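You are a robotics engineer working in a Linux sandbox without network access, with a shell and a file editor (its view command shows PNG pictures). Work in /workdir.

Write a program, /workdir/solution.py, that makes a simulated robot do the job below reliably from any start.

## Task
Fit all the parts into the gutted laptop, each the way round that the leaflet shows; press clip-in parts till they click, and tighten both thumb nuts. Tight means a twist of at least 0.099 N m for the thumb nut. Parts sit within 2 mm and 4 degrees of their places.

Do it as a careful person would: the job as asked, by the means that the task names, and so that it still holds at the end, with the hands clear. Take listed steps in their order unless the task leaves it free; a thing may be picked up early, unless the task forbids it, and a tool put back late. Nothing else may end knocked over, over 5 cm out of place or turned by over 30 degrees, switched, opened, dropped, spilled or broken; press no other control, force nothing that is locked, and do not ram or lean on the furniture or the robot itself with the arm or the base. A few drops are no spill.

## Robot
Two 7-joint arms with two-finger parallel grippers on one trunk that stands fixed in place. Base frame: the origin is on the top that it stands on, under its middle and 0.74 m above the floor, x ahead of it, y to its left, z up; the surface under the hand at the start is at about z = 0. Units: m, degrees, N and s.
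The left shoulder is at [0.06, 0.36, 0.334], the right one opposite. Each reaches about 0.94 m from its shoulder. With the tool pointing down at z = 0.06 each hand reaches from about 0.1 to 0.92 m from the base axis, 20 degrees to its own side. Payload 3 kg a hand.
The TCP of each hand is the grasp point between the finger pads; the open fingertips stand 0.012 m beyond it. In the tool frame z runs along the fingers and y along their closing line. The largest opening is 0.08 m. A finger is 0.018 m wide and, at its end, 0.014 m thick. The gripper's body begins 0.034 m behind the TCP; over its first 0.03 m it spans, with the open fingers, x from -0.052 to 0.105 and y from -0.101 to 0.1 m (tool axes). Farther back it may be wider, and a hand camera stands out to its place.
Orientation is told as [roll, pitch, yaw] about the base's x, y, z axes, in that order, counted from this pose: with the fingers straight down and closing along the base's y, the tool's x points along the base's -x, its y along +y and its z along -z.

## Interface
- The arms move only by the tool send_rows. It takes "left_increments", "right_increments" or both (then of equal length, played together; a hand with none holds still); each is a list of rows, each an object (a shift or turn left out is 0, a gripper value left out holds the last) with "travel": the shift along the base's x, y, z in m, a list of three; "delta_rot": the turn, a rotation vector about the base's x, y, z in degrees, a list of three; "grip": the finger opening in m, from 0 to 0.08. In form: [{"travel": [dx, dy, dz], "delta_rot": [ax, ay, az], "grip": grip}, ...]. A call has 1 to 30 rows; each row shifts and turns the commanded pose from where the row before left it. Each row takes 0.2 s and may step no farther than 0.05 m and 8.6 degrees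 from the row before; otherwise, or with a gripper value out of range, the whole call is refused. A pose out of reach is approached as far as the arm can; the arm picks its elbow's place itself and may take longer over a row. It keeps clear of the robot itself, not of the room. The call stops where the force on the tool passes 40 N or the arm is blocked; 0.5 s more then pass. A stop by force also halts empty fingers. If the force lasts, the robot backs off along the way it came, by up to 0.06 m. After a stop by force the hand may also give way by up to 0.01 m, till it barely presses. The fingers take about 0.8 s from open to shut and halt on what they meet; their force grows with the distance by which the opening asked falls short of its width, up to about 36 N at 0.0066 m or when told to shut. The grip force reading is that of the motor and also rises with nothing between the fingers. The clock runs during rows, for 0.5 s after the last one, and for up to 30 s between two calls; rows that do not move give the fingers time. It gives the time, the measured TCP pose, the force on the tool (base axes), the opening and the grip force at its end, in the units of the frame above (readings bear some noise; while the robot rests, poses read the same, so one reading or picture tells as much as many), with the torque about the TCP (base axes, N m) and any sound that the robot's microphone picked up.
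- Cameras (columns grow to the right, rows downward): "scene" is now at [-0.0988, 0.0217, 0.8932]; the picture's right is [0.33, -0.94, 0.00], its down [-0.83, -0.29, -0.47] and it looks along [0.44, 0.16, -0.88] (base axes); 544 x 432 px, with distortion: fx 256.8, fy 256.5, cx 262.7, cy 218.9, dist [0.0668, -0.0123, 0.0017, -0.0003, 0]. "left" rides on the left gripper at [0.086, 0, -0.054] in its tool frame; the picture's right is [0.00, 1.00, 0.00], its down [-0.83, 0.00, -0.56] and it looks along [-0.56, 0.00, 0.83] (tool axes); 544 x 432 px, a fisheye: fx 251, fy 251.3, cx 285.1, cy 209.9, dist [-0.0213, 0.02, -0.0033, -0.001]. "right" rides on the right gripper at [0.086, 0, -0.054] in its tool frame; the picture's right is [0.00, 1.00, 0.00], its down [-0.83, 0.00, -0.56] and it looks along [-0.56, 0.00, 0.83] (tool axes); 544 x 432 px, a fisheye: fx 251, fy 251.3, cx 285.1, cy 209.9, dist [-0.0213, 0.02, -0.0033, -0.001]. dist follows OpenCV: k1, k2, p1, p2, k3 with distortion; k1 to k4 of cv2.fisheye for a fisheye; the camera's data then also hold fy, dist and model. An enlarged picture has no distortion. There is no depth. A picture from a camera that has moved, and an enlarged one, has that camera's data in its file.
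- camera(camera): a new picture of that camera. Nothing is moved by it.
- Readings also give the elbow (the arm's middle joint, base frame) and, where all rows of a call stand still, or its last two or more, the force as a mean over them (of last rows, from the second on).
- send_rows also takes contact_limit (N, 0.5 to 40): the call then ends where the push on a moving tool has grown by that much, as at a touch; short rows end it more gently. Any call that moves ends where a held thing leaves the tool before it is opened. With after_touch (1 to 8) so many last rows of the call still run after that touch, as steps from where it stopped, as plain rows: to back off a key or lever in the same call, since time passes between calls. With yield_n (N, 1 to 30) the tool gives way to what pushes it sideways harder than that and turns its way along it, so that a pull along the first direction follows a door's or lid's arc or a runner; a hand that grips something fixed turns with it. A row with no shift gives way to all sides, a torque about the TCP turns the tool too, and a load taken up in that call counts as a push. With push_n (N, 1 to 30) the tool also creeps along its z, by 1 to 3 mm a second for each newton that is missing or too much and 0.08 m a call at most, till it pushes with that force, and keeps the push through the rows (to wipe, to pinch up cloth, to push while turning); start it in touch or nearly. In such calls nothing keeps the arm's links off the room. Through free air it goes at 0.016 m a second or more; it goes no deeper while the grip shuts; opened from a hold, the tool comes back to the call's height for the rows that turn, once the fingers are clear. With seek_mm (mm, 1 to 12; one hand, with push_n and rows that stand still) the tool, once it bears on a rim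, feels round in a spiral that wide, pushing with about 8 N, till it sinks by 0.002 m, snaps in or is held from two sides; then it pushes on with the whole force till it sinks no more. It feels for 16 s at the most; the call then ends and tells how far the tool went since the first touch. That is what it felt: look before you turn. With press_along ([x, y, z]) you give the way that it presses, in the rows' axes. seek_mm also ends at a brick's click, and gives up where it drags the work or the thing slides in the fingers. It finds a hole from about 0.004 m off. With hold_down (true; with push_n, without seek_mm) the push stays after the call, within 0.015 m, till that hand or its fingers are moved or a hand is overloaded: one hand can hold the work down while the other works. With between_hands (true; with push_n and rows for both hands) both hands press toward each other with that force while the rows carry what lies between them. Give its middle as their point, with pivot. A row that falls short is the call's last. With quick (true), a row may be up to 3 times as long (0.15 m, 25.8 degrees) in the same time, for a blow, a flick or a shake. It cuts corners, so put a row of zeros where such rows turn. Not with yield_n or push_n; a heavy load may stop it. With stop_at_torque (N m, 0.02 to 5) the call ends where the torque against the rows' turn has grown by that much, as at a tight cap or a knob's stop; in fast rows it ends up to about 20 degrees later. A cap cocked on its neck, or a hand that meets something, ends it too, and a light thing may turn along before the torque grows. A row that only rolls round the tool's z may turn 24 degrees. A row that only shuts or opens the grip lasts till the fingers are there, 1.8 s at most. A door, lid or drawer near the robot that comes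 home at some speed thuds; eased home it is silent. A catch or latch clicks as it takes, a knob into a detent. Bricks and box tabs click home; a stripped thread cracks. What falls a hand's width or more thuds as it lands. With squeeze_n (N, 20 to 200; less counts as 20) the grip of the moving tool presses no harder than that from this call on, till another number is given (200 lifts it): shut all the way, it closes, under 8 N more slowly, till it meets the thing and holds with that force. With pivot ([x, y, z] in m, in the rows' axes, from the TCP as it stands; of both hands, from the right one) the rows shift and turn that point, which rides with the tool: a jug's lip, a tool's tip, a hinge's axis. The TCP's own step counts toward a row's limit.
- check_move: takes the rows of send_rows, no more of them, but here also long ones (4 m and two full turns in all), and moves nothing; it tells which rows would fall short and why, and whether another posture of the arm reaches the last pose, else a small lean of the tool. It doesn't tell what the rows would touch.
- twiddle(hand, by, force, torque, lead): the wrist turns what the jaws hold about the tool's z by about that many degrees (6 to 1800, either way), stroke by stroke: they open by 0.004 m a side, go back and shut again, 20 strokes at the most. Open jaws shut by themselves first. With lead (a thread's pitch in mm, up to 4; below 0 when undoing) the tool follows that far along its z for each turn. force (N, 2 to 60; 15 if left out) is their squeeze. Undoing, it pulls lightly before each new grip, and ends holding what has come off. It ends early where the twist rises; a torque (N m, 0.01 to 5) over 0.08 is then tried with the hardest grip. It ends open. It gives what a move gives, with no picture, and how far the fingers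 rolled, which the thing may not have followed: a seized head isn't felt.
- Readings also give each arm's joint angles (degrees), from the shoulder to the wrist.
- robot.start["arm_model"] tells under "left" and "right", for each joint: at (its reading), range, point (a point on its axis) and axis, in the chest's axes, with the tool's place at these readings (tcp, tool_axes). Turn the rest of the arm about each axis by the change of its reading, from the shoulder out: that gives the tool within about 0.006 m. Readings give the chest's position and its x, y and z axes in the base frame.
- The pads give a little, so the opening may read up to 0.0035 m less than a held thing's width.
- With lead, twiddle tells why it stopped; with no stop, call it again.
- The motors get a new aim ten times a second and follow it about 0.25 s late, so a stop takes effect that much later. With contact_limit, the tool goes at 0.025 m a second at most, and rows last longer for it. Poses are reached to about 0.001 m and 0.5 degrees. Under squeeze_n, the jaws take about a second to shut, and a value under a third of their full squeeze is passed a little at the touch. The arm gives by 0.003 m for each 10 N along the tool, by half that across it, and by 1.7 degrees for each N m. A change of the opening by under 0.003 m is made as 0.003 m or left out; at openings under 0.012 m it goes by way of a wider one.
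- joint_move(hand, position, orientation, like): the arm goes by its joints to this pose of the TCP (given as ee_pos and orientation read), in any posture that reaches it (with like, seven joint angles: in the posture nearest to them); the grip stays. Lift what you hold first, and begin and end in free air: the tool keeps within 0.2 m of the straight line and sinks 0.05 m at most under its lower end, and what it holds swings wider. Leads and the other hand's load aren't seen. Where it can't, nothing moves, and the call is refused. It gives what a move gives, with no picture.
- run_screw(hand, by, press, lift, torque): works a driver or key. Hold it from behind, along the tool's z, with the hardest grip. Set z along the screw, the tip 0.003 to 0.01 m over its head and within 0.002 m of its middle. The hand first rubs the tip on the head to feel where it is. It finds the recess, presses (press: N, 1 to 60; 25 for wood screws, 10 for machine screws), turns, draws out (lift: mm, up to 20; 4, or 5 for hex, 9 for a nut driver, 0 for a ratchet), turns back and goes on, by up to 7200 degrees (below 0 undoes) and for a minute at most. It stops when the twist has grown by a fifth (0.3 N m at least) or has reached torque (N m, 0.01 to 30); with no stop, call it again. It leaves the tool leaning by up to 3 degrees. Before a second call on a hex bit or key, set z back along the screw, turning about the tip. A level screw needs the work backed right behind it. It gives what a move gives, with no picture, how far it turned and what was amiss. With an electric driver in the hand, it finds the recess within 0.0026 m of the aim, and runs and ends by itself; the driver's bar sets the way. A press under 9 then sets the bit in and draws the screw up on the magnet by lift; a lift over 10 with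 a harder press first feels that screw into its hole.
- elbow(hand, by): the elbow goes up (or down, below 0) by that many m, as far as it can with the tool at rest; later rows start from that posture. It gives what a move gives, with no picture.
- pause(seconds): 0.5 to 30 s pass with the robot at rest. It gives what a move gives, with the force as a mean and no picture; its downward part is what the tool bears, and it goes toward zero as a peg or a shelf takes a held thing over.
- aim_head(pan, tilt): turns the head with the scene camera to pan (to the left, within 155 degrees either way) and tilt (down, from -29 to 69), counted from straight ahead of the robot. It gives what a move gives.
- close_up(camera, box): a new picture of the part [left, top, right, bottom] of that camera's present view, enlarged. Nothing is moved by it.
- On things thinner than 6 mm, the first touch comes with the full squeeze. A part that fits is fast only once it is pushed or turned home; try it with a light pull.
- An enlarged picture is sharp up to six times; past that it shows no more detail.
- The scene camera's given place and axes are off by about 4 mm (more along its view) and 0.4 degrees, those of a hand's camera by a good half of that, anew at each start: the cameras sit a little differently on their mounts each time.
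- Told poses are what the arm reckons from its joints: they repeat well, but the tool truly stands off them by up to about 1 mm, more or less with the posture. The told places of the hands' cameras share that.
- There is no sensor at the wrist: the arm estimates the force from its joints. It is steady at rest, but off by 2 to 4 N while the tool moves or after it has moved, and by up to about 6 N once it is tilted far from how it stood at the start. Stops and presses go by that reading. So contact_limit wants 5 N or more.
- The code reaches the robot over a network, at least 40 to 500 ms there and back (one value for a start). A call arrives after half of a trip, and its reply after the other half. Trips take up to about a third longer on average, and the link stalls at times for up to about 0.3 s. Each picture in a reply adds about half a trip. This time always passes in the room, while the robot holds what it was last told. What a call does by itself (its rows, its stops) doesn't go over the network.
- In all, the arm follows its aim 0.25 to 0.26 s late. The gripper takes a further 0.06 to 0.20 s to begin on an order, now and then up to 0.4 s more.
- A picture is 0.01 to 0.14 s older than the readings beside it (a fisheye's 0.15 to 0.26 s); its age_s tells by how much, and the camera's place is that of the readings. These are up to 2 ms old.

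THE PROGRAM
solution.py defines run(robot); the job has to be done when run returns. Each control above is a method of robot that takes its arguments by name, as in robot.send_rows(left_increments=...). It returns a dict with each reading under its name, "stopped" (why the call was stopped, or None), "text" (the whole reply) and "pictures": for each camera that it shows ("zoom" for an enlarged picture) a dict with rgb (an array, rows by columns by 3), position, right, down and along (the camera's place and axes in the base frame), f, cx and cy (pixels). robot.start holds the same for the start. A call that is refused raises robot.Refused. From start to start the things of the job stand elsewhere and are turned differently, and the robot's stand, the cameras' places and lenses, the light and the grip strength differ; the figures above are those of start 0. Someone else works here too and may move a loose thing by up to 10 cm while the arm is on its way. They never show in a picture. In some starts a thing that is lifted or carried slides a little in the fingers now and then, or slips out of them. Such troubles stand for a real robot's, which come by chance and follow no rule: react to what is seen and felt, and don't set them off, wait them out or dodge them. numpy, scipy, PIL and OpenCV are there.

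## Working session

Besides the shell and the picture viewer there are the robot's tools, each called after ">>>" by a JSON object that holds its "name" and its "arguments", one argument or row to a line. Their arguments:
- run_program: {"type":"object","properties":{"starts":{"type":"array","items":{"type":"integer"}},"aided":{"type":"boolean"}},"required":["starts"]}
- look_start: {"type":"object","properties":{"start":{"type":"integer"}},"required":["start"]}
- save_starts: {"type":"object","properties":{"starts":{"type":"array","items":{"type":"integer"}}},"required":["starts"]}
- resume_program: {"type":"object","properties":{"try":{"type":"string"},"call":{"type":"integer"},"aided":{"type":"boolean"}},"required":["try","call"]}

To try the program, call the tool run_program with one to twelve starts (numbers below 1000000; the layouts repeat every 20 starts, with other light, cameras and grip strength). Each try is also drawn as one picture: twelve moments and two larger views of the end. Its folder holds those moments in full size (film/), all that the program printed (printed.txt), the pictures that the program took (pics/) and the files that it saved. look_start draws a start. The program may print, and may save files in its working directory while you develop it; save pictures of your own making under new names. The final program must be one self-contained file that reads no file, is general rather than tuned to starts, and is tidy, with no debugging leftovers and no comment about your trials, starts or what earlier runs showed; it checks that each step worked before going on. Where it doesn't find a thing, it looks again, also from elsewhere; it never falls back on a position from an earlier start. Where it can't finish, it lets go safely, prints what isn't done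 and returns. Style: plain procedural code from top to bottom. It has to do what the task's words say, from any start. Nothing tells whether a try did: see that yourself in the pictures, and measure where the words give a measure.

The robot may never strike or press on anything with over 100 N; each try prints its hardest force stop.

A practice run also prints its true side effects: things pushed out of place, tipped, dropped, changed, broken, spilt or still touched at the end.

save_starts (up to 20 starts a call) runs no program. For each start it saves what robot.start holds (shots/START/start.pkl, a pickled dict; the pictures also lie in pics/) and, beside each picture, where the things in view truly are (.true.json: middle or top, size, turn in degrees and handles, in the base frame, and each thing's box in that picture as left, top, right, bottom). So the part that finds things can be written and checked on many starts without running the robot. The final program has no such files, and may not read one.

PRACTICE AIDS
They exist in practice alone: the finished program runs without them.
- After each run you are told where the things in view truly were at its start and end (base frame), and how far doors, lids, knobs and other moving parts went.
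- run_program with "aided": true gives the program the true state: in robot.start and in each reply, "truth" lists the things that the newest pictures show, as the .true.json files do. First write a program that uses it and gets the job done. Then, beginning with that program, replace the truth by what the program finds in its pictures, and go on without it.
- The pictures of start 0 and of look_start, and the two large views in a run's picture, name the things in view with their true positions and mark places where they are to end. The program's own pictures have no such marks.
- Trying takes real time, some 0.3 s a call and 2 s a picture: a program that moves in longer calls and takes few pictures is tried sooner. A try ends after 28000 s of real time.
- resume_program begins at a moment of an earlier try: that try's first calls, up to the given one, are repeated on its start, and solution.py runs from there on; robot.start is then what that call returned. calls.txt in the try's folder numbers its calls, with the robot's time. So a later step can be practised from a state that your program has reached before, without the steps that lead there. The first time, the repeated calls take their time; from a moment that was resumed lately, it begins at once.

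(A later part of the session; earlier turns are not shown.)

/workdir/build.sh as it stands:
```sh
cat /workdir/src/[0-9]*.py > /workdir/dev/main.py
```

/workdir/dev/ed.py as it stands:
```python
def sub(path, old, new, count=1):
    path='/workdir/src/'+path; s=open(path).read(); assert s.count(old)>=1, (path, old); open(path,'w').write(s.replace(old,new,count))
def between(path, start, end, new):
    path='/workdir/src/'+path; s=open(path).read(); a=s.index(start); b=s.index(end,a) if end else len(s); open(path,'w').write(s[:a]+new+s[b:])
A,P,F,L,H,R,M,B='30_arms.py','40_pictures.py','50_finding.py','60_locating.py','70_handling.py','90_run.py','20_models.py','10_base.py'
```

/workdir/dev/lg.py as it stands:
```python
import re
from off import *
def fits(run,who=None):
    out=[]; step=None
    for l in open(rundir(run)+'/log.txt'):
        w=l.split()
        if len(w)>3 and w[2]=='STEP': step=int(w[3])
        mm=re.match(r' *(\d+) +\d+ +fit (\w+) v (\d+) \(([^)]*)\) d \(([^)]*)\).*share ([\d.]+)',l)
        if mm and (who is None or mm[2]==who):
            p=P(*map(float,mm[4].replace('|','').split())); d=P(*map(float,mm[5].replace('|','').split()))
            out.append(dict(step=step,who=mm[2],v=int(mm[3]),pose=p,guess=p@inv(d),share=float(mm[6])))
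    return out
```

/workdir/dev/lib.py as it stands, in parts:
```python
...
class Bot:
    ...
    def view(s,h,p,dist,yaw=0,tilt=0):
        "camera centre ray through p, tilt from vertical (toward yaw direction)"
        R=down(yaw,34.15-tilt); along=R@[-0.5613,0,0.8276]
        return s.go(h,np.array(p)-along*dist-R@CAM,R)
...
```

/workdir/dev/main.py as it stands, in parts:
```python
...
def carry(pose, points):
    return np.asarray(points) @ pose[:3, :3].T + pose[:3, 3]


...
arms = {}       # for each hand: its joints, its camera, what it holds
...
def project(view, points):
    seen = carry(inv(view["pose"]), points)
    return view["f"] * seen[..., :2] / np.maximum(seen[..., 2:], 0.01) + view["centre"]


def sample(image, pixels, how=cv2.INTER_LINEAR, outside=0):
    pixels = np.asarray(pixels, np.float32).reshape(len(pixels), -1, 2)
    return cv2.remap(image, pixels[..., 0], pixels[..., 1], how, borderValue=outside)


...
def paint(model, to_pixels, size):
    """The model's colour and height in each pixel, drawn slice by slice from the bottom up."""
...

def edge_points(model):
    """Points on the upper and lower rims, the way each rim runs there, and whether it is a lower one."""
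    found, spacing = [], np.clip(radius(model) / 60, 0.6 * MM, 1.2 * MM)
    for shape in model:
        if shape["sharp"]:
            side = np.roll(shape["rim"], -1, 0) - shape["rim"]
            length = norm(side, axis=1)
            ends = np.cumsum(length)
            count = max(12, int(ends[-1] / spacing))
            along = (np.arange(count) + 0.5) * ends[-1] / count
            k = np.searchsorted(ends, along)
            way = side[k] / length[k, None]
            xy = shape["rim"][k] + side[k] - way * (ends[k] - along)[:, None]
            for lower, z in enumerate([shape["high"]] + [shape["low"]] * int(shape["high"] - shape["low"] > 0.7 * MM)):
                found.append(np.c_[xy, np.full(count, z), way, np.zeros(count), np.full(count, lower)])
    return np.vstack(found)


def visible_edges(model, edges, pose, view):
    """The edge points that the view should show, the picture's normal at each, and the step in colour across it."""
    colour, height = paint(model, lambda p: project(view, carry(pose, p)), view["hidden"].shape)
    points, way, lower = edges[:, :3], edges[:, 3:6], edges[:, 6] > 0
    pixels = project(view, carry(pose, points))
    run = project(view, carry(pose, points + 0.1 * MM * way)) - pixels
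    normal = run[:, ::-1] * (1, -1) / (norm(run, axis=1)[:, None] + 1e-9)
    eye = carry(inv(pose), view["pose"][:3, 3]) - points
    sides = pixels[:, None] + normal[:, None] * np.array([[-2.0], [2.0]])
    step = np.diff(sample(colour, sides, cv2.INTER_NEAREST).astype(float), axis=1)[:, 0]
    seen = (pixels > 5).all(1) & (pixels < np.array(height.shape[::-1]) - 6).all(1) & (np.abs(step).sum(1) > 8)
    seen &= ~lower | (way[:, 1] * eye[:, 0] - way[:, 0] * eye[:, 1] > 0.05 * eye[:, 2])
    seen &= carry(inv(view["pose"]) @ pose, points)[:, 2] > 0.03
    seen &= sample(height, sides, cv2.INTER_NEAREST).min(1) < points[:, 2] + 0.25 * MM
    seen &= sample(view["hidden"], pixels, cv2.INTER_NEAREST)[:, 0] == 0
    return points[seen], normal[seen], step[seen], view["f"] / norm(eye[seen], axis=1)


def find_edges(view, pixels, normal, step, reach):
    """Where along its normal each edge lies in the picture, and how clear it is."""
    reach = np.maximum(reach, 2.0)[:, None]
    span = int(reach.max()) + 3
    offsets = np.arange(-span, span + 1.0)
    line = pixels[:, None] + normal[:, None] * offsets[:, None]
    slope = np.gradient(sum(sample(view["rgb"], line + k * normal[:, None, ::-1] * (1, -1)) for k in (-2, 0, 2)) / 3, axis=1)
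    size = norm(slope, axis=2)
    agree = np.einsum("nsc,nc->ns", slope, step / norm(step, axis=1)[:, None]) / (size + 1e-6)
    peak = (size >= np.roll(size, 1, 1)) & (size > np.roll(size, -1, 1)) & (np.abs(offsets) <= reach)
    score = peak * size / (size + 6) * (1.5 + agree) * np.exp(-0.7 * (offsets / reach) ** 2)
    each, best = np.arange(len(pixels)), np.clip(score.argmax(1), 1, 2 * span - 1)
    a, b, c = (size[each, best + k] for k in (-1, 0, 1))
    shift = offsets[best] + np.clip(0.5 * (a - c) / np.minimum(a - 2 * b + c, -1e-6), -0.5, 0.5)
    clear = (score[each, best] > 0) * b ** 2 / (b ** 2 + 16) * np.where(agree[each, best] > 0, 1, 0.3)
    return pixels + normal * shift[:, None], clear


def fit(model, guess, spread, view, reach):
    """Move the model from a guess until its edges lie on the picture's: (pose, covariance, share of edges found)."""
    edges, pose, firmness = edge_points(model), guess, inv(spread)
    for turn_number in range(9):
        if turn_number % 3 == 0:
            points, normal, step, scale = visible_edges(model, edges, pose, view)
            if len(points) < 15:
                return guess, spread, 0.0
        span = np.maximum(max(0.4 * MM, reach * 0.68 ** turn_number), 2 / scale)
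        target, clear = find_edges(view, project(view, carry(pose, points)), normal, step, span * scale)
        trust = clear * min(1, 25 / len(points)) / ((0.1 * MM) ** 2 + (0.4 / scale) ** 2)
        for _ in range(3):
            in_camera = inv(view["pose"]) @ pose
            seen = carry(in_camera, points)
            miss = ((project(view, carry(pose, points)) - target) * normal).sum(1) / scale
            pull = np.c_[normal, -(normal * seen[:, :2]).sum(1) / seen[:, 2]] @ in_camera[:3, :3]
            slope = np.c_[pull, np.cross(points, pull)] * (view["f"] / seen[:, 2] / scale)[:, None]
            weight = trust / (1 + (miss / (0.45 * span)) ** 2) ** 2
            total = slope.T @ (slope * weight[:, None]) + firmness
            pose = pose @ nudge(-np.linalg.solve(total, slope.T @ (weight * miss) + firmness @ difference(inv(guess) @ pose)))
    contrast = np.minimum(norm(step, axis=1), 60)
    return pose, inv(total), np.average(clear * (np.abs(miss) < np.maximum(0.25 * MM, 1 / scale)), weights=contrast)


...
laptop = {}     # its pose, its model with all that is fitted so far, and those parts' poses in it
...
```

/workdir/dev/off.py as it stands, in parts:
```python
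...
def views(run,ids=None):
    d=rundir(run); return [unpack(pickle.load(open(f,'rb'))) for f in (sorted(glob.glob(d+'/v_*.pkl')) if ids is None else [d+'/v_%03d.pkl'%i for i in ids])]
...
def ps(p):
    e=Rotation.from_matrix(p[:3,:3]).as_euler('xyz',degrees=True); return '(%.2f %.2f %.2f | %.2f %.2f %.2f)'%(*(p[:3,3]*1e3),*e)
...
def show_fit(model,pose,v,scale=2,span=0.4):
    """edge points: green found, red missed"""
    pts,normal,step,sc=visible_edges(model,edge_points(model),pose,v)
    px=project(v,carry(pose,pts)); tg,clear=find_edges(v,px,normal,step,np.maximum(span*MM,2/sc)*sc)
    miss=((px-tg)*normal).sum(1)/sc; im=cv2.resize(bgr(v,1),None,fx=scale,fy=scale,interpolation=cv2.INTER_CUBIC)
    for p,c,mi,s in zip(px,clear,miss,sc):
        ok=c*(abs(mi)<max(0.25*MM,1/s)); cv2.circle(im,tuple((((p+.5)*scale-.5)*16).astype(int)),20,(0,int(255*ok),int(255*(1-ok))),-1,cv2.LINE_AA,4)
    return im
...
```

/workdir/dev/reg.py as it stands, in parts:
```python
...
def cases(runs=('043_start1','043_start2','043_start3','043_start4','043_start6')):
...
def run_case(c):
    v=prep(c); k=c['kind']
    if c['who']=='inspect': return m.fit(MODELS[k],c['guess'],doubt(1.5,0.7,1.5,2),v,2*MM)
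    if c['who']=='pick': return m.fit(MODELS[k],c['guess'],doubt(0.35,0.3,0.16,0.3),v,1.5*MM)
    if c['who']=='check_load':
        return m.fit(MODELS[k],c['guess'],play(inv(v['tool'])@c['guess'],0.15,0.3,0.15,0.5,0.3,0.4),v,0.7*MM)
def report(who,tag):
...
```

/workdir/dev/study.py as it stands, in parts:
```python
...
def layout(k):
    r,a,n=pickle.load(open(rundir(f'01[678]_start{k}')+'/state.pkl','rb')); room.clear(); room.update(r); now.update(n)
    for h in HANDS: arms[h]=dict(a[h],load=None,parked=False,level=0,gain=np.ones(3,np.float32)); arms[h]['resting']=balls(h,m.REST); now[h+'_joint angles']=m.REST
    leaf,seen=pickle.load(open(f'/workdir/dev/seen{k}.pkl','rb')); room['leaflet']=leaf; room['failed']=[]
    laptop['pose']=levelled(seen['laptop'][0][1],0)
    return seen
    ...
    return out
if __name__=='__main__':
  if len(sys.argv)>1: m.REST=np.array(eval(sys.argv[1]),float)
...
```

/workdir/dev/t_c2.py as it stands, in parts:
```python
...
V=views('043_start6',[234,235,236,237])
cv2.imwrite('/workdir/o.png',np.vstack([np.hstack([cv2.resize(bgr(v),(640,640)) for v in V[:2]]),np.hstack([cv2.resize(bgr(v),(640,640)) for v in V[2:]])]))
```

```bash
cd /workdir && python - <<'E'
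exec(open('/workdir/dev/ed.py').read())
sub(F,'''def edge_points(model):''','''CHANNELS = np.float32([(0.27, 0.27, 0.27), (1, -0.94, 0), (0, -1.01, 1)]).T     # brightness counts less than tint


def edge_points(model):''')
sub(F,'''    colour, height = paint(model, lambda p: project(view, carry(pose, p)), view["hidden"].shape)
    points, way''','''    colour, height = paint(model, lambda p: project(view, carry(pose, p)), view["hidden"].shape)
    if "backdrop" in view:
        colour[height < 0] = view["backdrop"][height < 0]
    points, way''')
sub(F,'''    step = np.diff(sample(colour, sides, cv2.INTER_NEAREST).astype(float), axis=1)[:, 0]
''','''    step = np.diff(sample(colour, sides, cv2.INTER_NEAREST) @ CHANNELS, axis=1)[:, 0]
''')
sub(F,"(np.abs(step).sum(1) > 8)","(norm(step, axis=1) > 3)")
sub(F,'''    slope = np.gradient(sum(sample(view["rgb"], line + k * normal[:, None, ::-1] * (1, -1)) for k in (-2, 0, 2)) / 3, axis=1)
''','''    colours = sum(sample(view["rgb"], line + k * normal[:, None, ::-1] * (1, -1)) for k in (-2, 0, 2)) / 3
    slope = np.gradient(colours * arms[view["hand"]]["gain"] @ CHANNELS, axis=1)
''')
sub(F,"size / (size + 6)","size / (size + 4)")
sub(F,"b ** 2 / (b ** 2 + 16)","b ** 2 / (b ** 2 + 5)")
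sub(F,"np.minimum(norm(step, axis=1), 60)","np.minimum(norm(step, axis=1), 35)")
E
sh build.sh; cd dev; time (python reg.py inspect > r1a.txt & python reg.py check_load > r1b.txt; wait); cat r1a.txt r1b.txt
cat > t_c3.py <<'E'
import reg
from reg import *
_p=reg.prep
def prep(c):
    v=_p(c); v['backdrop']=paint(laptop["model"], lambda p: project(v, carry(laptop["pose"], p)), v["hidden"].shape)[0]; return v
reg.prep=prep
report(sys.argv[1],'backdrop')
E
(python t_c3.py inspect > r2a.txt & python t_c3.py check_load > r2b.txt; wait); cat r2a.txt r2b.txt
```

```text
 inspect
  main board         n  5 share min 0.83 (s3 v38) p10 0.85 med 0.88 | dxy med 0.23 max 0.57 dz 0.17 tilt 0.17
  processor          n  5 share min 0.93 (s3 v50) p10 0.93 med 0.97 | dxy med 0.54 max 0.99 dz 0.08 tilt 0.21
  solid state stick  n  5 share min 0.81 (s1 v63) p10 0.83 med 0.87 | dxy med 0.42 max 0.50 dz 0.09 tilt 0.18
  wifi card          n  5 share min 0.89 (s6 v79) p10 0.91 med 0.94 | dxy med 0.35 max 0.91 dz 0.23 tilt 0.35
  ram module         n 10 share min 0.76 (s2 v92) p10 0.76 med 0.78 | dxy med 0.36 max 0.78 dz 0.19 tilt 0.57
  coin cell          n  5 share min 0.84 (s3 v110) p10 0.87 med 0.95 | dxy med 0.41 max 0.59 dz 1.36 tilt 1.71
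  port board         n  5 share min 0.78 (s2 v154) p10 0.80 med 0.87 | dxy med 0.55 max 1.19 dz 0.08 tilt 0.26
  heat sink          n  5 share min 0.73 (s4 v192) p10 0.75 med 0.78 | dxy med 0.42 max 0.93 dz 0.17 tilt 0.70
  thumb nut          n  8 share min 0.89 (s2 v178) p10 0.96 med 0.99 | dxy med 0.49 max 0.65 dz 0.24 tilt 0.25
  hinge cover        n  9 share min 0.48 (s1 v188) p10 0.52 med 0.58 | dxy med 0.62 max 0.80 dz 1.08 tilt 0.27
  charging jack      n  5 share min 0.96 (s2 v226) p10 0.96 med 0.97 | dxy med 0.42 max 0.83 dz 0.30 tilt 0.18
  hard disk          n  4 share min 0.73 (s2 v238) p10 0.74 med 0.76 | dxy med 0.18 max 0.43 dz 0.12 tilt 0.80
  battery            n  5 share min 0.52 (s2 v250) p10 0.54 med 0.60 | dxy med 0.41 max 0.50 dz 0.40 tilt 0.31
  speaker            n  7 share min 0.46 (s3 v274) p10 0.51 med 0.65 | dxy med 0.31 max 0.44 dz 0.19 tilt 0.23
  cooling fan        n  4 share min 0.95 (s3 v134) p10 0.95 med 0.96 | dxy med 0.51 max 0.91 dz 0.33 tilt 0.22
 check_load
  main board         n 20 share min 0.64 (s2 v33) p10 0.64 med 0.76 | dxy med 0.51 max 0.93 dz 0.07 tilt 0.31
  processor          n 20 share min 0.60 (s3 v43) p10 0.68 med 0.88 | dxy med 0.34 max 0.58 dz 0.13 tilt 0.14
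  solid state stick  n 20 share min 0.63 (s1 v55) p10 0.84 med 0.87 | dxy med 0.16 max 0.44 dz 0.11 tilt 0.29
  wifi card          n 21 share min 0.21 (s6 v67) p10 0.48 med 0.91 | dxy med 0.22 max 0.33 dz 0.13 tilt 0.10
  ram module         n 40 share min 0.23 (s6 v95) p10 0.61 med 0.70 | dxy med 0.26 max 0.82 dz 0.09 tilt 0.16
  coin cell          n 20 share min 0.10 (s6 v107) p10 0.32 med 0.65 | dxy med 0.16 max 0.57 dz 0.08 tilt 0.15
  port board         n 20 share min 0.18 (s2 v149) p10 0.37 med 0.62 | dxy med 0.32 max 0.48 dz 0.11 tilt 0.11
  heat sink          n 20 share min 0.47 (s3 v150) p10 0.56 med 0.62 | dxy med 0.30 max 0.90 dz 0.13 tilt 0.12
  thumb nut          n 32 share min 0.18 (s3 v163) p10 0.34 med 0.86 | dxy med 0.25 max 0.78 dz 0.17 tilt 0.08
  hinge cover        n 40 share min 0.07 (s6 v203) p10 0.40 med 0.63 | dxy med 0.10 max 0.34 dz 0.15 tilt 0.21
  charging jack      n 20 share min 0.08 (s6 v224) p10 0.26 med 0.97 | dxy med 0.18 max 0.39 dz 0.14 tilt 0.31
  hard disk          n 17 share min 0.56 (s1 v210) p10 0.64 med 0.72 | dxy med 0.45 max 1.03 dz 0.15 tilt 0.17
  battery            n 20 share min 0.47 (s3 v239) p10 0.61 med 0.79 | dxy med 0.24 max 0.51 dz 0.12 tilt 0.18
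  speaker            n 61 share min 0.07 (s6 v320) p10 0.43 med 0.61 | dxy med 0.22 max 0.58 dz 0.13 tilt 0.10
  cooling fan        n 16 share min 0.46 (s4 v161) p10 0.62 med 0.73 | dxy med 0.47 max 0.88 dz 0.20 tilt 0.22
backdrop inspect
  main board         n  5 share min 0.84 (s3 v38) p10 0.85 med 0.89 | dxy med 0.23 max 0.57 dz 0.17 tilt 0.17
  processor          n  5 share min 0.93 (s1 v51) p10 0.94 med 0.97 | dxy med 0.54 max 0.99 dz 0.08 tilt 0.21
  solid state stick  n  5 share min 0.86 (s1 v63) p10 0.86 med 0.87 | dxy med 0.42 max 0.50 dz 0.09 tilt 0.18
  wifi card          n  5 share min 0.93 (s2 v80) p10 0.94 med 0.95 | dxy med 0.35 max 0.91 dz 0.23 tilt 0.36
  ram module         n 10 share min 0.77 (s4 v144) p10 0.77 med 0.79 | dxy med 0.36 max 0.77 dz 0.18 tilt 0.57
  coin cell          n  5 share min 0.84 (s3 v110) p10 0.87 med 0.97 | dxy med 0.41 max 0.67 dz 1.34 tilt 1.71
  port board         n  5 share min 0.79 (s2 v154) p10 0.82 med 0.87 | dxy med 0.55 max 1.20 dz 0.08 tilt 0.26
  heat sink          n  5 share min 0.70 (s4 v192) p10 0.72 med 0.78 | dxy med 0.42 max 0.94 dz 0.17 tilt 0.70
  thumb nut          n  8 share min 0.89 (s2 v178) p10 0.96 med 0.99 | dxy med 0.49 max 0.65 dz 0.24 tilt 0.25
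  hinge cover        n  9 share min 0.48 (s1 v188) p10 0.55 med 0.63 | dxy med 0.53 max 0.85 dz 0.65 tilt 0.35
  charging jack      n  5 share min 0.96 (s2 v226) p10 0.96 med 0.97 | dxy med 0.42 max 0.83 dz 0.30 tilt 0.18
  hard disk          n  4 share min 0.74 (s2 v238) p10 0.74 med 0.77 | dxy med 0.18 max 0.43 dz 0.12 tilt 0.80
  battery            n  5 share min 0.53 (s2 v250) p10 0.56 med 0.61 | dxy med 0.41 max 0.51 dz 0.40 tilt 0.33
  speaker            n  7 share min 0.47 (s3 v274) p10 0.53 med 0.66 | dxy med 0.31 max 0.45 dz 0.19 tilt 0.22
  cooling fan        n  4 share min 0.95 (s3 v134) p10 0.95 med 0.96 | dxy med 0.51 max 0.91 dz 0.33 tilt 0.22
backdrop check_load
  main board         n 20 share min 0.63 (s2 v33) p10 0.64 med 0.76 | dxy med 0.51 max 0.93 dz 0.07 tilt 0.31
  processor          n 20 share min 0.59 (s3 v43) p10 0.68 med 0.89 | dxy med 0.34 max 0.58 dz 0.13 tilt 0.14
  solid state stick  n 20 share min 0.63 (s1 v55) p10 0.84 med 0.88 | dxy med 0.16 max 0.44 dz 0.11 tilt 0.29
  wifi card          n 21 share min 0.21 (s6 v67) p10 0.48 med 0.91 | dxy med 0.22 max 0.33 dz 0.13 tilt 0.10
  ram module         n 40 share min 0.23 (s6 v95) p10 0.64 med 0.73 | dxy med 0.26 max 0.82 dz 0.09 tilt 0.16
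  coin cell          n 20 share min 0.10 (s6 v107) p10 0.32 med 0.75 | dxy med 0.17 max 0.58 dz 0.08 tilt 0.15
  port board         n 20 share min 0.26 (s2 v149) p10 0.37 med 0.63 | dxy med 0.32 max 0.48 dz 0.11 tilt 0.11
  heat sink          n 20 share min 0.47 (s3 v150) p10 0.58 med 0.63 | dxy med 0.30 max 0.91 dz 0.14 tilt 0.13
  thumb nut          n 32 share min 0.16 (s3 v163) p10 0.36 med 0.86 | dxy med 0.25 max 0.78 dz 0.17 tilt 0.08
  hinge cover        n 40 share min 0.07 (s6 v203) p10 0.48 med 0.85 | dxy med 0.10 max 0.34 dz 0.15 tilt 0.22
  charging jack      n 20 share min 0.08 (s6 v224) p10 0.26 med 0.97 | dxy med 0.18 max 0.39 dz 0.14 tilt 0.36
  hard disk          n 17 share min 0.59 (s1 v210) p10 0.68 med 0.78 | dxy med 0.45 max 1.03 dz 0.15 tilt 0.17
  battery            n 20 share min 0.48 (s3 v239) p10 0.62 med 0.86 | dxy med 0.23 max 0.51 dz 0.11 tilt 0.18
  speaker            n 61 share min 0.07 (s6 v320) p10 0.44 med 0.59 | dxy med 0.22 max 0.58 dz 0.13 tilt 0.10
  cooling fan        n 16 share min 0.46 (s4 v161) p10 0.63 med 0.73 | dxy med 0.47 max 0.88 dz 0.20 tilt 0.22
real	0m13.169s
user	0m15.807s
sys	0m1.249s
```

```bash
cd /workdir/dev && cat > t_c4.py <<'E'
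import reg
from reg import *
want=[('3',274),('1',188),('2',250),('6',95),('6',107),('2',149),('3',163),('6',224),('6',320)]
ims=[]
C=cases()
for s,vid in want:
    c=[c for c in C if c['run'][-1]==s and c['v']==vid][0]
    v=prep(c); v['backdrop']=paint(laptop["model"], lambda p: project(v, carry(laptop["pose"], p)), v["hidden"].shape)[0]
    reg.prep=lambda c:v
    p,_,sh=run_case(c); reg.prep=prep
    im=cv2.resize(show_fit(MODELS[c['kind']],p,v,1),(480,480)); cv2.putText(im,'%s s%s v%d %.2f'%(c['kind'],s,vid,sh),(5,20),0,.6,(255,255,255),2); ims.append(im)
    print(s,vid,[(round(f['share'],2),ps(inv(f['guess'])@f['pose'])) for f in fits(c['run']) if f['v']==vid])
cv2.imwrite('/workdir/o.png',np.vstack([np.hstack(ims[i:i+3]) for i in (0,3,6)]))
E
python t_c4.py
```

```text
3 274 [(0.44, '(-0.26 -0.32 -0.01 | 0.07 0.06 0.07)')]
1 188 [(0.48, '(0.37 0.36 0.03 | 0.04 0.01 -0.10)')]
2 250 [(0.51, '(0.09 0.46 -0.01 | -0.25 0.12 0.00)')]
6 95 [(0.2, '(0.11 -0.12 0.12 | 0.08 0.06 -0.09)'), (0.62, '(0.07 0.85 0.46 | 0.99 -0.02 -0.00)'), (0.59, '(0.06 0.86 0.54 | 0.99 -0.07 -0.00)')]
6 107 [(0.09, '(0.04 -0.02 0.05 | -0.06 -0.01 -0.01)'), (0.67, '(0.33 1.47 1.61 | 5.14 0.14 0.09)'), (0.75, '(2.77 1.44 -0.12 | 5.44 -1.39 0.01)')]
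2 149 [(0.12, '(-0.01 0.31 0.00 | -0.10 -0.02 -0.16)'), (0.53, '(0.22 0.43 -0.99 | -0.43 0.14 0.38)'), (0.52, '(0.04 0.41 -1.16 | -0.40 0.22 0.41)')]
3 163 [(0.1, '(0.16 0.04 -0.06 | 0.02 0.03 -0.00)'), (0.69, '(-0.10 0.15 -0.93 | 0.12 0.10 0.01)'), (0.5, '(0.13 -0.38 1.65 | -15.96 -1.23 -0.06)')]
6 224 [(0.02, '(0.01 -0.00 0.01 | -0.01 0.00 0.00)'), (0.81, '(-0.34 0.50 -0.69 | -0.65 -0.38 0.10)'), (0.81, '(-1.48 0.30 0.14 | -0.34 -0.29 -0.03)')]
6 320 [(0.05, '(0.02 -0.04 -0.03 | -0.04 0.02 -0.01)'), (0.69, '(0.16 0.13 -0.85 | 0.20 -0.05 -0.10)'), (0.7, '(0.32 0.13 -0.76 | 0.19 -0.20 -0.10)')]
```

View /workdir/o.png

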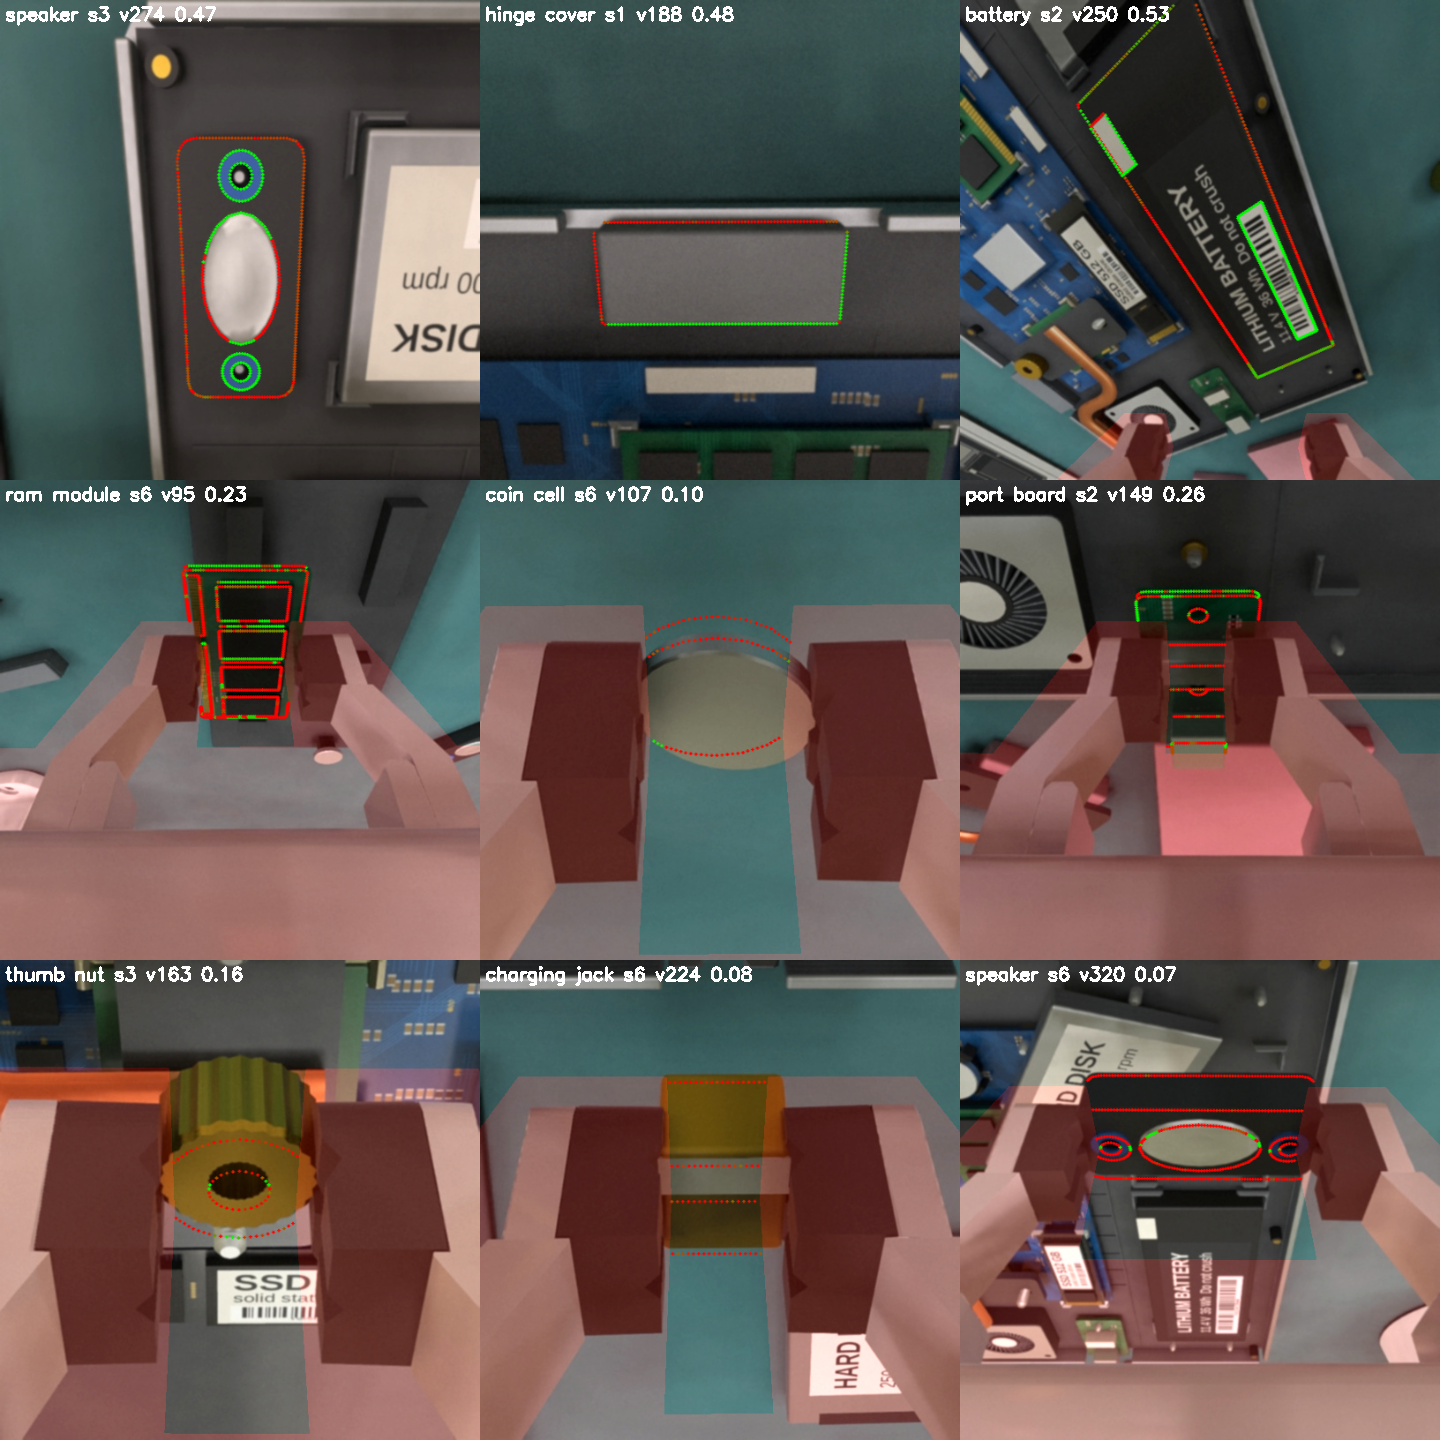

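```bash
cd /workdir && cat study.sh; cat dev/study2.py 2>/dev/null | head -40; time sh study.sh 2>&1 | cut -c1-260 | tail -60
```

```text
export OMP_NUM_THREADS=1 OPENBLAS_NUM_THREADS=1; cd /workdir/dev; (python ${1:-study2.py} 'range(0,20,2)' > /tmp/s0.txt &  python ${1:-study2.py} 'range(1,20,2)' > /tmp/s1.txt; wait); cat /tmp/s0.txt /tmp/s1.txt | sort -n -s -k1,1 | cut -c1-170 | sed 's/direct inf None//'
from study import *
def show(g): return '%.0f %.0f lean %.0f yaw %.0f open %.0f'%(*g['tool'][:2,3]*1e3,np.degrees(np.arcsin(g['tool'][2,0])),heading(g['tool']),g['opening']*1e3)
def routed(h,tool,hover):
    return any(route(h,m.REST,q,arms[other(h)]["resting"]) for q in postures(h,hover,then=tool))
    return any(route(h,q) for q in postures(h,hover,then=tool))
for k in eval(sys.argv[1]):
    seen=layout(k); P=parts_of(k,seen)
    for n,(kind,*_) in enumerate(STEPS):
        if n and STEPS[n-1][0]==kind: part=P[kind][1:2]
        else: part=P[kind][:1]
        if not part: print(k,kind,'NOT SEEN'); continue
        part=part[0]; t=time.time()
        S=seatings(kind,seat_of(n))
        if not S: print(k,kind,'NO SEATING'); continue
        c,h,p,g=best_plan(kind,variants(kind,part),S); txt=''
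        if np.isfinite(c):
            tool=p@g['tool']; st=laptop['pose']@seat_of(n)@g['tool']
            if not routed(h,tool,backed(tool,CRUISE)): txt+=' NO ROUTE to pick'
            if not routed(h,st,at_height(st,CRUISE)): txt+=' NO ROUTE to seat'
        if c>S[0][0]+6 or txt or S[0][0]>6:
            txt='%d %s (%.3f %.3f %.0f) seat %.1f direct %.1f %s'%(k,kind,part[0,3],part[1,3],heading(part),S[0][0],c,h)+txt
            if c>S[0][0]+6:
                R=sorted(((g['cost'],h,g) for g in rough_grips(kind) for h in HANDS),key=lambda o:o[0])
                c,h,p,g=best_plan(kind,[part],R)
                if np.isfinite(c): tool=p@g['tool']; txt+=' | fetch %.1f %s gap %.1f %s %s'%(c,h,hand_gap(tool,g['opening'])*1e3,show(g),'' if routed(h,tool,backed(tool,CRUISE)) else 'NO ROUTE')
                else: txt+=' | NO FETCH'
            print(txt,'%.0fs'%(time.time()-t),flush=True)
1 charging jack (0.065 0.028 -139) seat 0.0  | fetch 10.7 right gap 8.0 -13 -22 lean 46 yaw 165 open 80  1s
2 cooling fan NOT SEEN
2 thumb nut (0.132 0.273 -169) seat 0.3  | NO FETCH 1s
3 hinge cover (0.084 -0.047 -115) seat 0.2  | fetch 7.0 left gap 6.9 0 10 lean 46 yaw 90 open 56  1s
3 battery (0.575 0.282 -26) seat 7.2 direct 10.7 left 0s
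3 speaker (0.672 0.173 44) seat 6.3  | fetch 3.9 left gap 14.1 -3 11 lean -15 yaw -75 open 48  0s
4 cooling fan (0.569 0.655 179) seat 0.1 direct 8.5 left | fetch 3.0 left gap 6.0 -0 -15 lean -0 yaw 90 open 68  1s
4 charging jack (0.651 -0.182 57) seat 0.0  | fetch 1.1 right gap 9.5 0 4 lean -0 yaw -90 open 30  0s
4 battery (0.547 0.113 -1) seat 0.1  | fetch 5.1 left gap 7.8 -67 0 lean -15 yaw -0 open 68  0s
5 thumb nut (0.103 0.054 43) seat 0.2 direct 6.5 left | fetch 2.9 right gap 9.9 1 -1 lean -24 yaw 135 open 28  1s
6 thumb nut (0.051 -0.222 71) seat 0.2  | fetch 6.8 right gap 6.5 3 6 lean 46 yaw 60 open 28  3s
6 hinge cover (0.116 -0.062 -41) seat 0.3  | fetch 1.6 left gap 13.9 12 -0 lean -0 yaw 180 open 28  0s
6 charging jack (0.643 -0.085 -124) seat 0.0  | fetch 1.7 left gap 8.7 0 1 lean -15 yaw 90 open 30  1s
7 thumb nut (0.128 0.215 -151) seat 0.4 direct 6.8 left | fetch 1.7 right gap 12.7 -1 -1 lean -15 yaw -120 open 28  1s
7 hard disk (0.622 0.084 -111) seat 9.9 direct 11.3 right 1s
7 speaker (0.095 0.031 -57) seat 0.1  | fetch 4.6 right gap 13.5 0 15 lean -33 yaw -90 open 36  0s
8 thumb nut (0.051 -0.222 -74) seat 0.2  | fetch 6.0 right gap 8.0 -3 6 lean 46 yaw 120 open 28  1s
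8 speaker (0.474 -0.062 118) seat 6.9 direct 7.1 right 0s
9 thumb nut (0.083 0.496 141) seat 0.1  | fetch 6.3 left gap 7.9 8 -2 lean 46 yaw -15 open 28  2s
9 hard disk (0.507 0.180 72) seat 11.7 direct 12.0 left 0s
9 battery (0.613 0.471 -15) seat 3.1  | NO FETCH 0s
10 wifi card (0.207 -0.334 -88) seat 0.3 direct 12.2 left | fetch 4.1 left gap 8.0 -2 6 lean -15 yaw -75 open 41  0s
10 thumb nut (0.098 0.027 -100) seat 0.3 direct 13.1 right | fetch 4.9 left gap 7.8 0 5 lean -33 yaw -90 open 28  1s
10 hinge cover (0.074 -0.219 -47) seat 0.3  | fetch 4.5 left gap 7.4 0 3 lean -33 yaw -90 open 56  0s
10 hinge cover (0.015 -0.093 -140) seat 0.3 direct 11.1 right | fetch 6.7 left gap 7.2 -1 5 lean 38 yaw 105 open 58  7s
11 port board (0.096 0.172 -97) seat 3.0  | fetch 2.8 right gap 26.5 11 12 lean -0 yaw 180 open 55  1s
11 thumb nut (0.190 0.289 145) seat 0.4 direct 11.6 right | fetch 2.8 right gap 10.3 -1 0 lean -24 yaw -0 open 28  1s
11 hinge cover (0.622 0.086 177) seat 0.1  | fetch 0.2 left gap 41.0 0 -0 lean -0 yaw 180 open 28  0s
12 main board (0.367 0.551 -81) seat 0.0 direct 7.2 left | fetch 0.5 left gap 37.6 -19 -0 lean -0 yaw 180 open 42  0s
12 thumb nut NOT SEEN
12 charging jack (0.178 -0.274 -15) seat 0.0  | fetch 3.7 left gap 14.3 0 3 lean -33 yaw -90 open 30  0s
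13 hinge cover (0.131 -0.061 -23) seat 0.3  | fetch 0.7 left gap 13.6 0 -0 lean -0 yaw 180 open 28  0s
13 charging jack (-0.034 0.077 153) seat 0.0  | fetch 8.9 right gap 8.6 3 -3 lean 38 yaw -45 open 34  5s
13 battery (0.522 0.191 106) seat 4.1  | fetch 0.0 right gap 48.6 -0 0 lean -0 yaw -0 open 68  1s
13 speaker (0.450 0.033 -60) seat 8.8 direct 9.2 left 0s
14 thumb nut (0.136 0.252 -100) seat 0.2  | fetch 4.6 right gap 7.8 4 2 lean -33 yaw -150 open 28  1s
14 hinge cover (0.080 -0.087 -159) seat 0.1  | fetch 3.5 right gap 7.6 0 0 lean -0 yaw -90 open 56  1s
14 charging jack (0.691 0.170 -122) seat 0.0  | fetch 5.0 left gap 8.4 1 -3 lean -33 yaw 105 open 33  0s
14 battery (0.584 0.162 -177) seat 7.5 direct 7.9 right 0s
15 ram module (0.144 -0.044 -92) seat 0.1 direct 6.4 left | fetch 0.7 left gap 17.7 0 0 lean -0 yaw -90 open 80  0s
15 thumb nut (0.006 0.173 -70) seat 0.2 direct 7.5 left | fetch 4.0 right gap 19.0 -1 -5 lean 38 yaw -105 open 28  45s
15 charging jack (-0.062 0.090 42) seat 0.0  | fetch 5.9 right gap 21.1 1 5 lean 38 yaw 75 open 33  25s
15 speaker (0.463 -0.188 -49) seat 8.9 direct 9.1 right 1s
16 main board (0.137 0.577 76) seat 0.1 direct 6.3 left | fetch 3.3 left gap 49.4 -19 -0 lean -0 yaw 180 open 42  1s
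16 battery (0.519 0.203 -1) seat 10.2  | fetch 3.2 left gap 22.7 -68 0 lean -0 yaw -0 open 68  0s
16 speaker (0.357 -0.143 106) seat 8.8 direct 9.1 left 0s
17 port board (0.052 0.166 -114) seat 1.5  | fetch 3.4 right gap 14.7 10 1 lean -24 yaw -90 open 21  1s
17 hard disk NO SEATING
17 speaker (0.138 0.267 4) seat 0.1  | fetch 6.6 right gap 7.3 4 -16 lean -33 yaw 105 open 48  1s
18 battery (0.527 0.175 -149) seat 7.2 direct 7.5 right 0s
18 speaker (0.566 0.005 147) seat 8.8 direct 9.4 left 0s
19 battery (0.520 0.193 -91) seat 7.2 direct 7.3 right 0s
real	2m6.665s
user	3m1.594s
sys	0m0.184s
```

```bash
cd /workdir/dev && ls ../shots/2/pics; cat > t_f1.py <<'E'
from study import *
def topdown(k,size=0.002):
    seen=layout(k); V=views(f'01[678]_start{k}')
    x,y=np.meshgrid(np.arange(0.8,-0.2,-size),np.arange(0.85,-0.45,-size),indexing='ij')
    out=np.zeros(x.shape+(3,),np.float32); best=np.full(x.shape,9.)
    for v in V:
        px=project(v,np.dstack([x,y,0*x+0.008])); ok=sample(1-v['hidden'],px,cv2.INTER_NEAREST)>0
        d=np.hypot(x-v['pose'][0,3],y-v['pose'][1,3]); use=ok&(d<best); out[use]=sample(v['rgb'],px)[use]; best[use]=d[use]
    im=np.clip(out[...,::-1],0,255).astype(np.uint8).copy()
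    for h in HANDS:
        p=arms[h]['points'][0]; cv2.circle(im,(int((0.85-p[1])/size),int((0.8-p[0])/size)),int(0.105/size),(0,0,255),1)
    cv2.putText(im,'L%d'%k,(5,20),0,.7,(255,255,255),2); print(k,ps(laptop['pose']),ps(room['leaflet']),{a:round(room[a],3) for a in('back','front','left','right')})
    return im
if __name__=='__main__':
    I=[topdown(k) for k in (2,9,17,16)]
    cv2.imwrite('/workdir/o.png',np.vstack([np.hstack(I[:2]),np.hstack(I[2:])]))
E
python t_f1.py
```

```text
000_left.json
000_left.png
000_left.true.json
000_right.json
000_right.png
000_right.true.json
000_scene.json
000_scene.png
000_scene.true.json
2 (316.29 211.31 0.00 | 0.00 0.00 -88.34) (525.00 431.00 0.00 | 0.00 0.00 -90.00) {'back': np.float64(0.724), 'front': np.float64(-0.06), 'left': np.float64(0.816), 'right': np.float64(-0.928)}
9 (316.52 511.41 0.00 | 0.00 0.00 -88.31) (509.34 776.60 0.00 | 0.00 0.00 -92.00) {'back': np.float64(0.72), 'front': np.float64(-0.056), 'left': np.float64(1.124), 'right': np.float64(-0.62)}
17 (324.05 418.38 0.00 | 0.00 0.00 -89.63) (531.49 637.97 0.00 | 0.00 0.00 -91.00) {'back': np.float64(0.728), 'front': np.float64(-0.052), 'left': np.float64(1.036), 'right': np.float64(-0.732)}
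16 (280.58 275.14 0.00 | 0.00 0.00 -90.45) (480.00 489.00 0.00 | 0.00 0.00 -90.00) {'back': np.float64(0.676), 'front': np.float64(-0.104), 'left': np.float64(0.888), 'right': np.float64(-0.872)}
```

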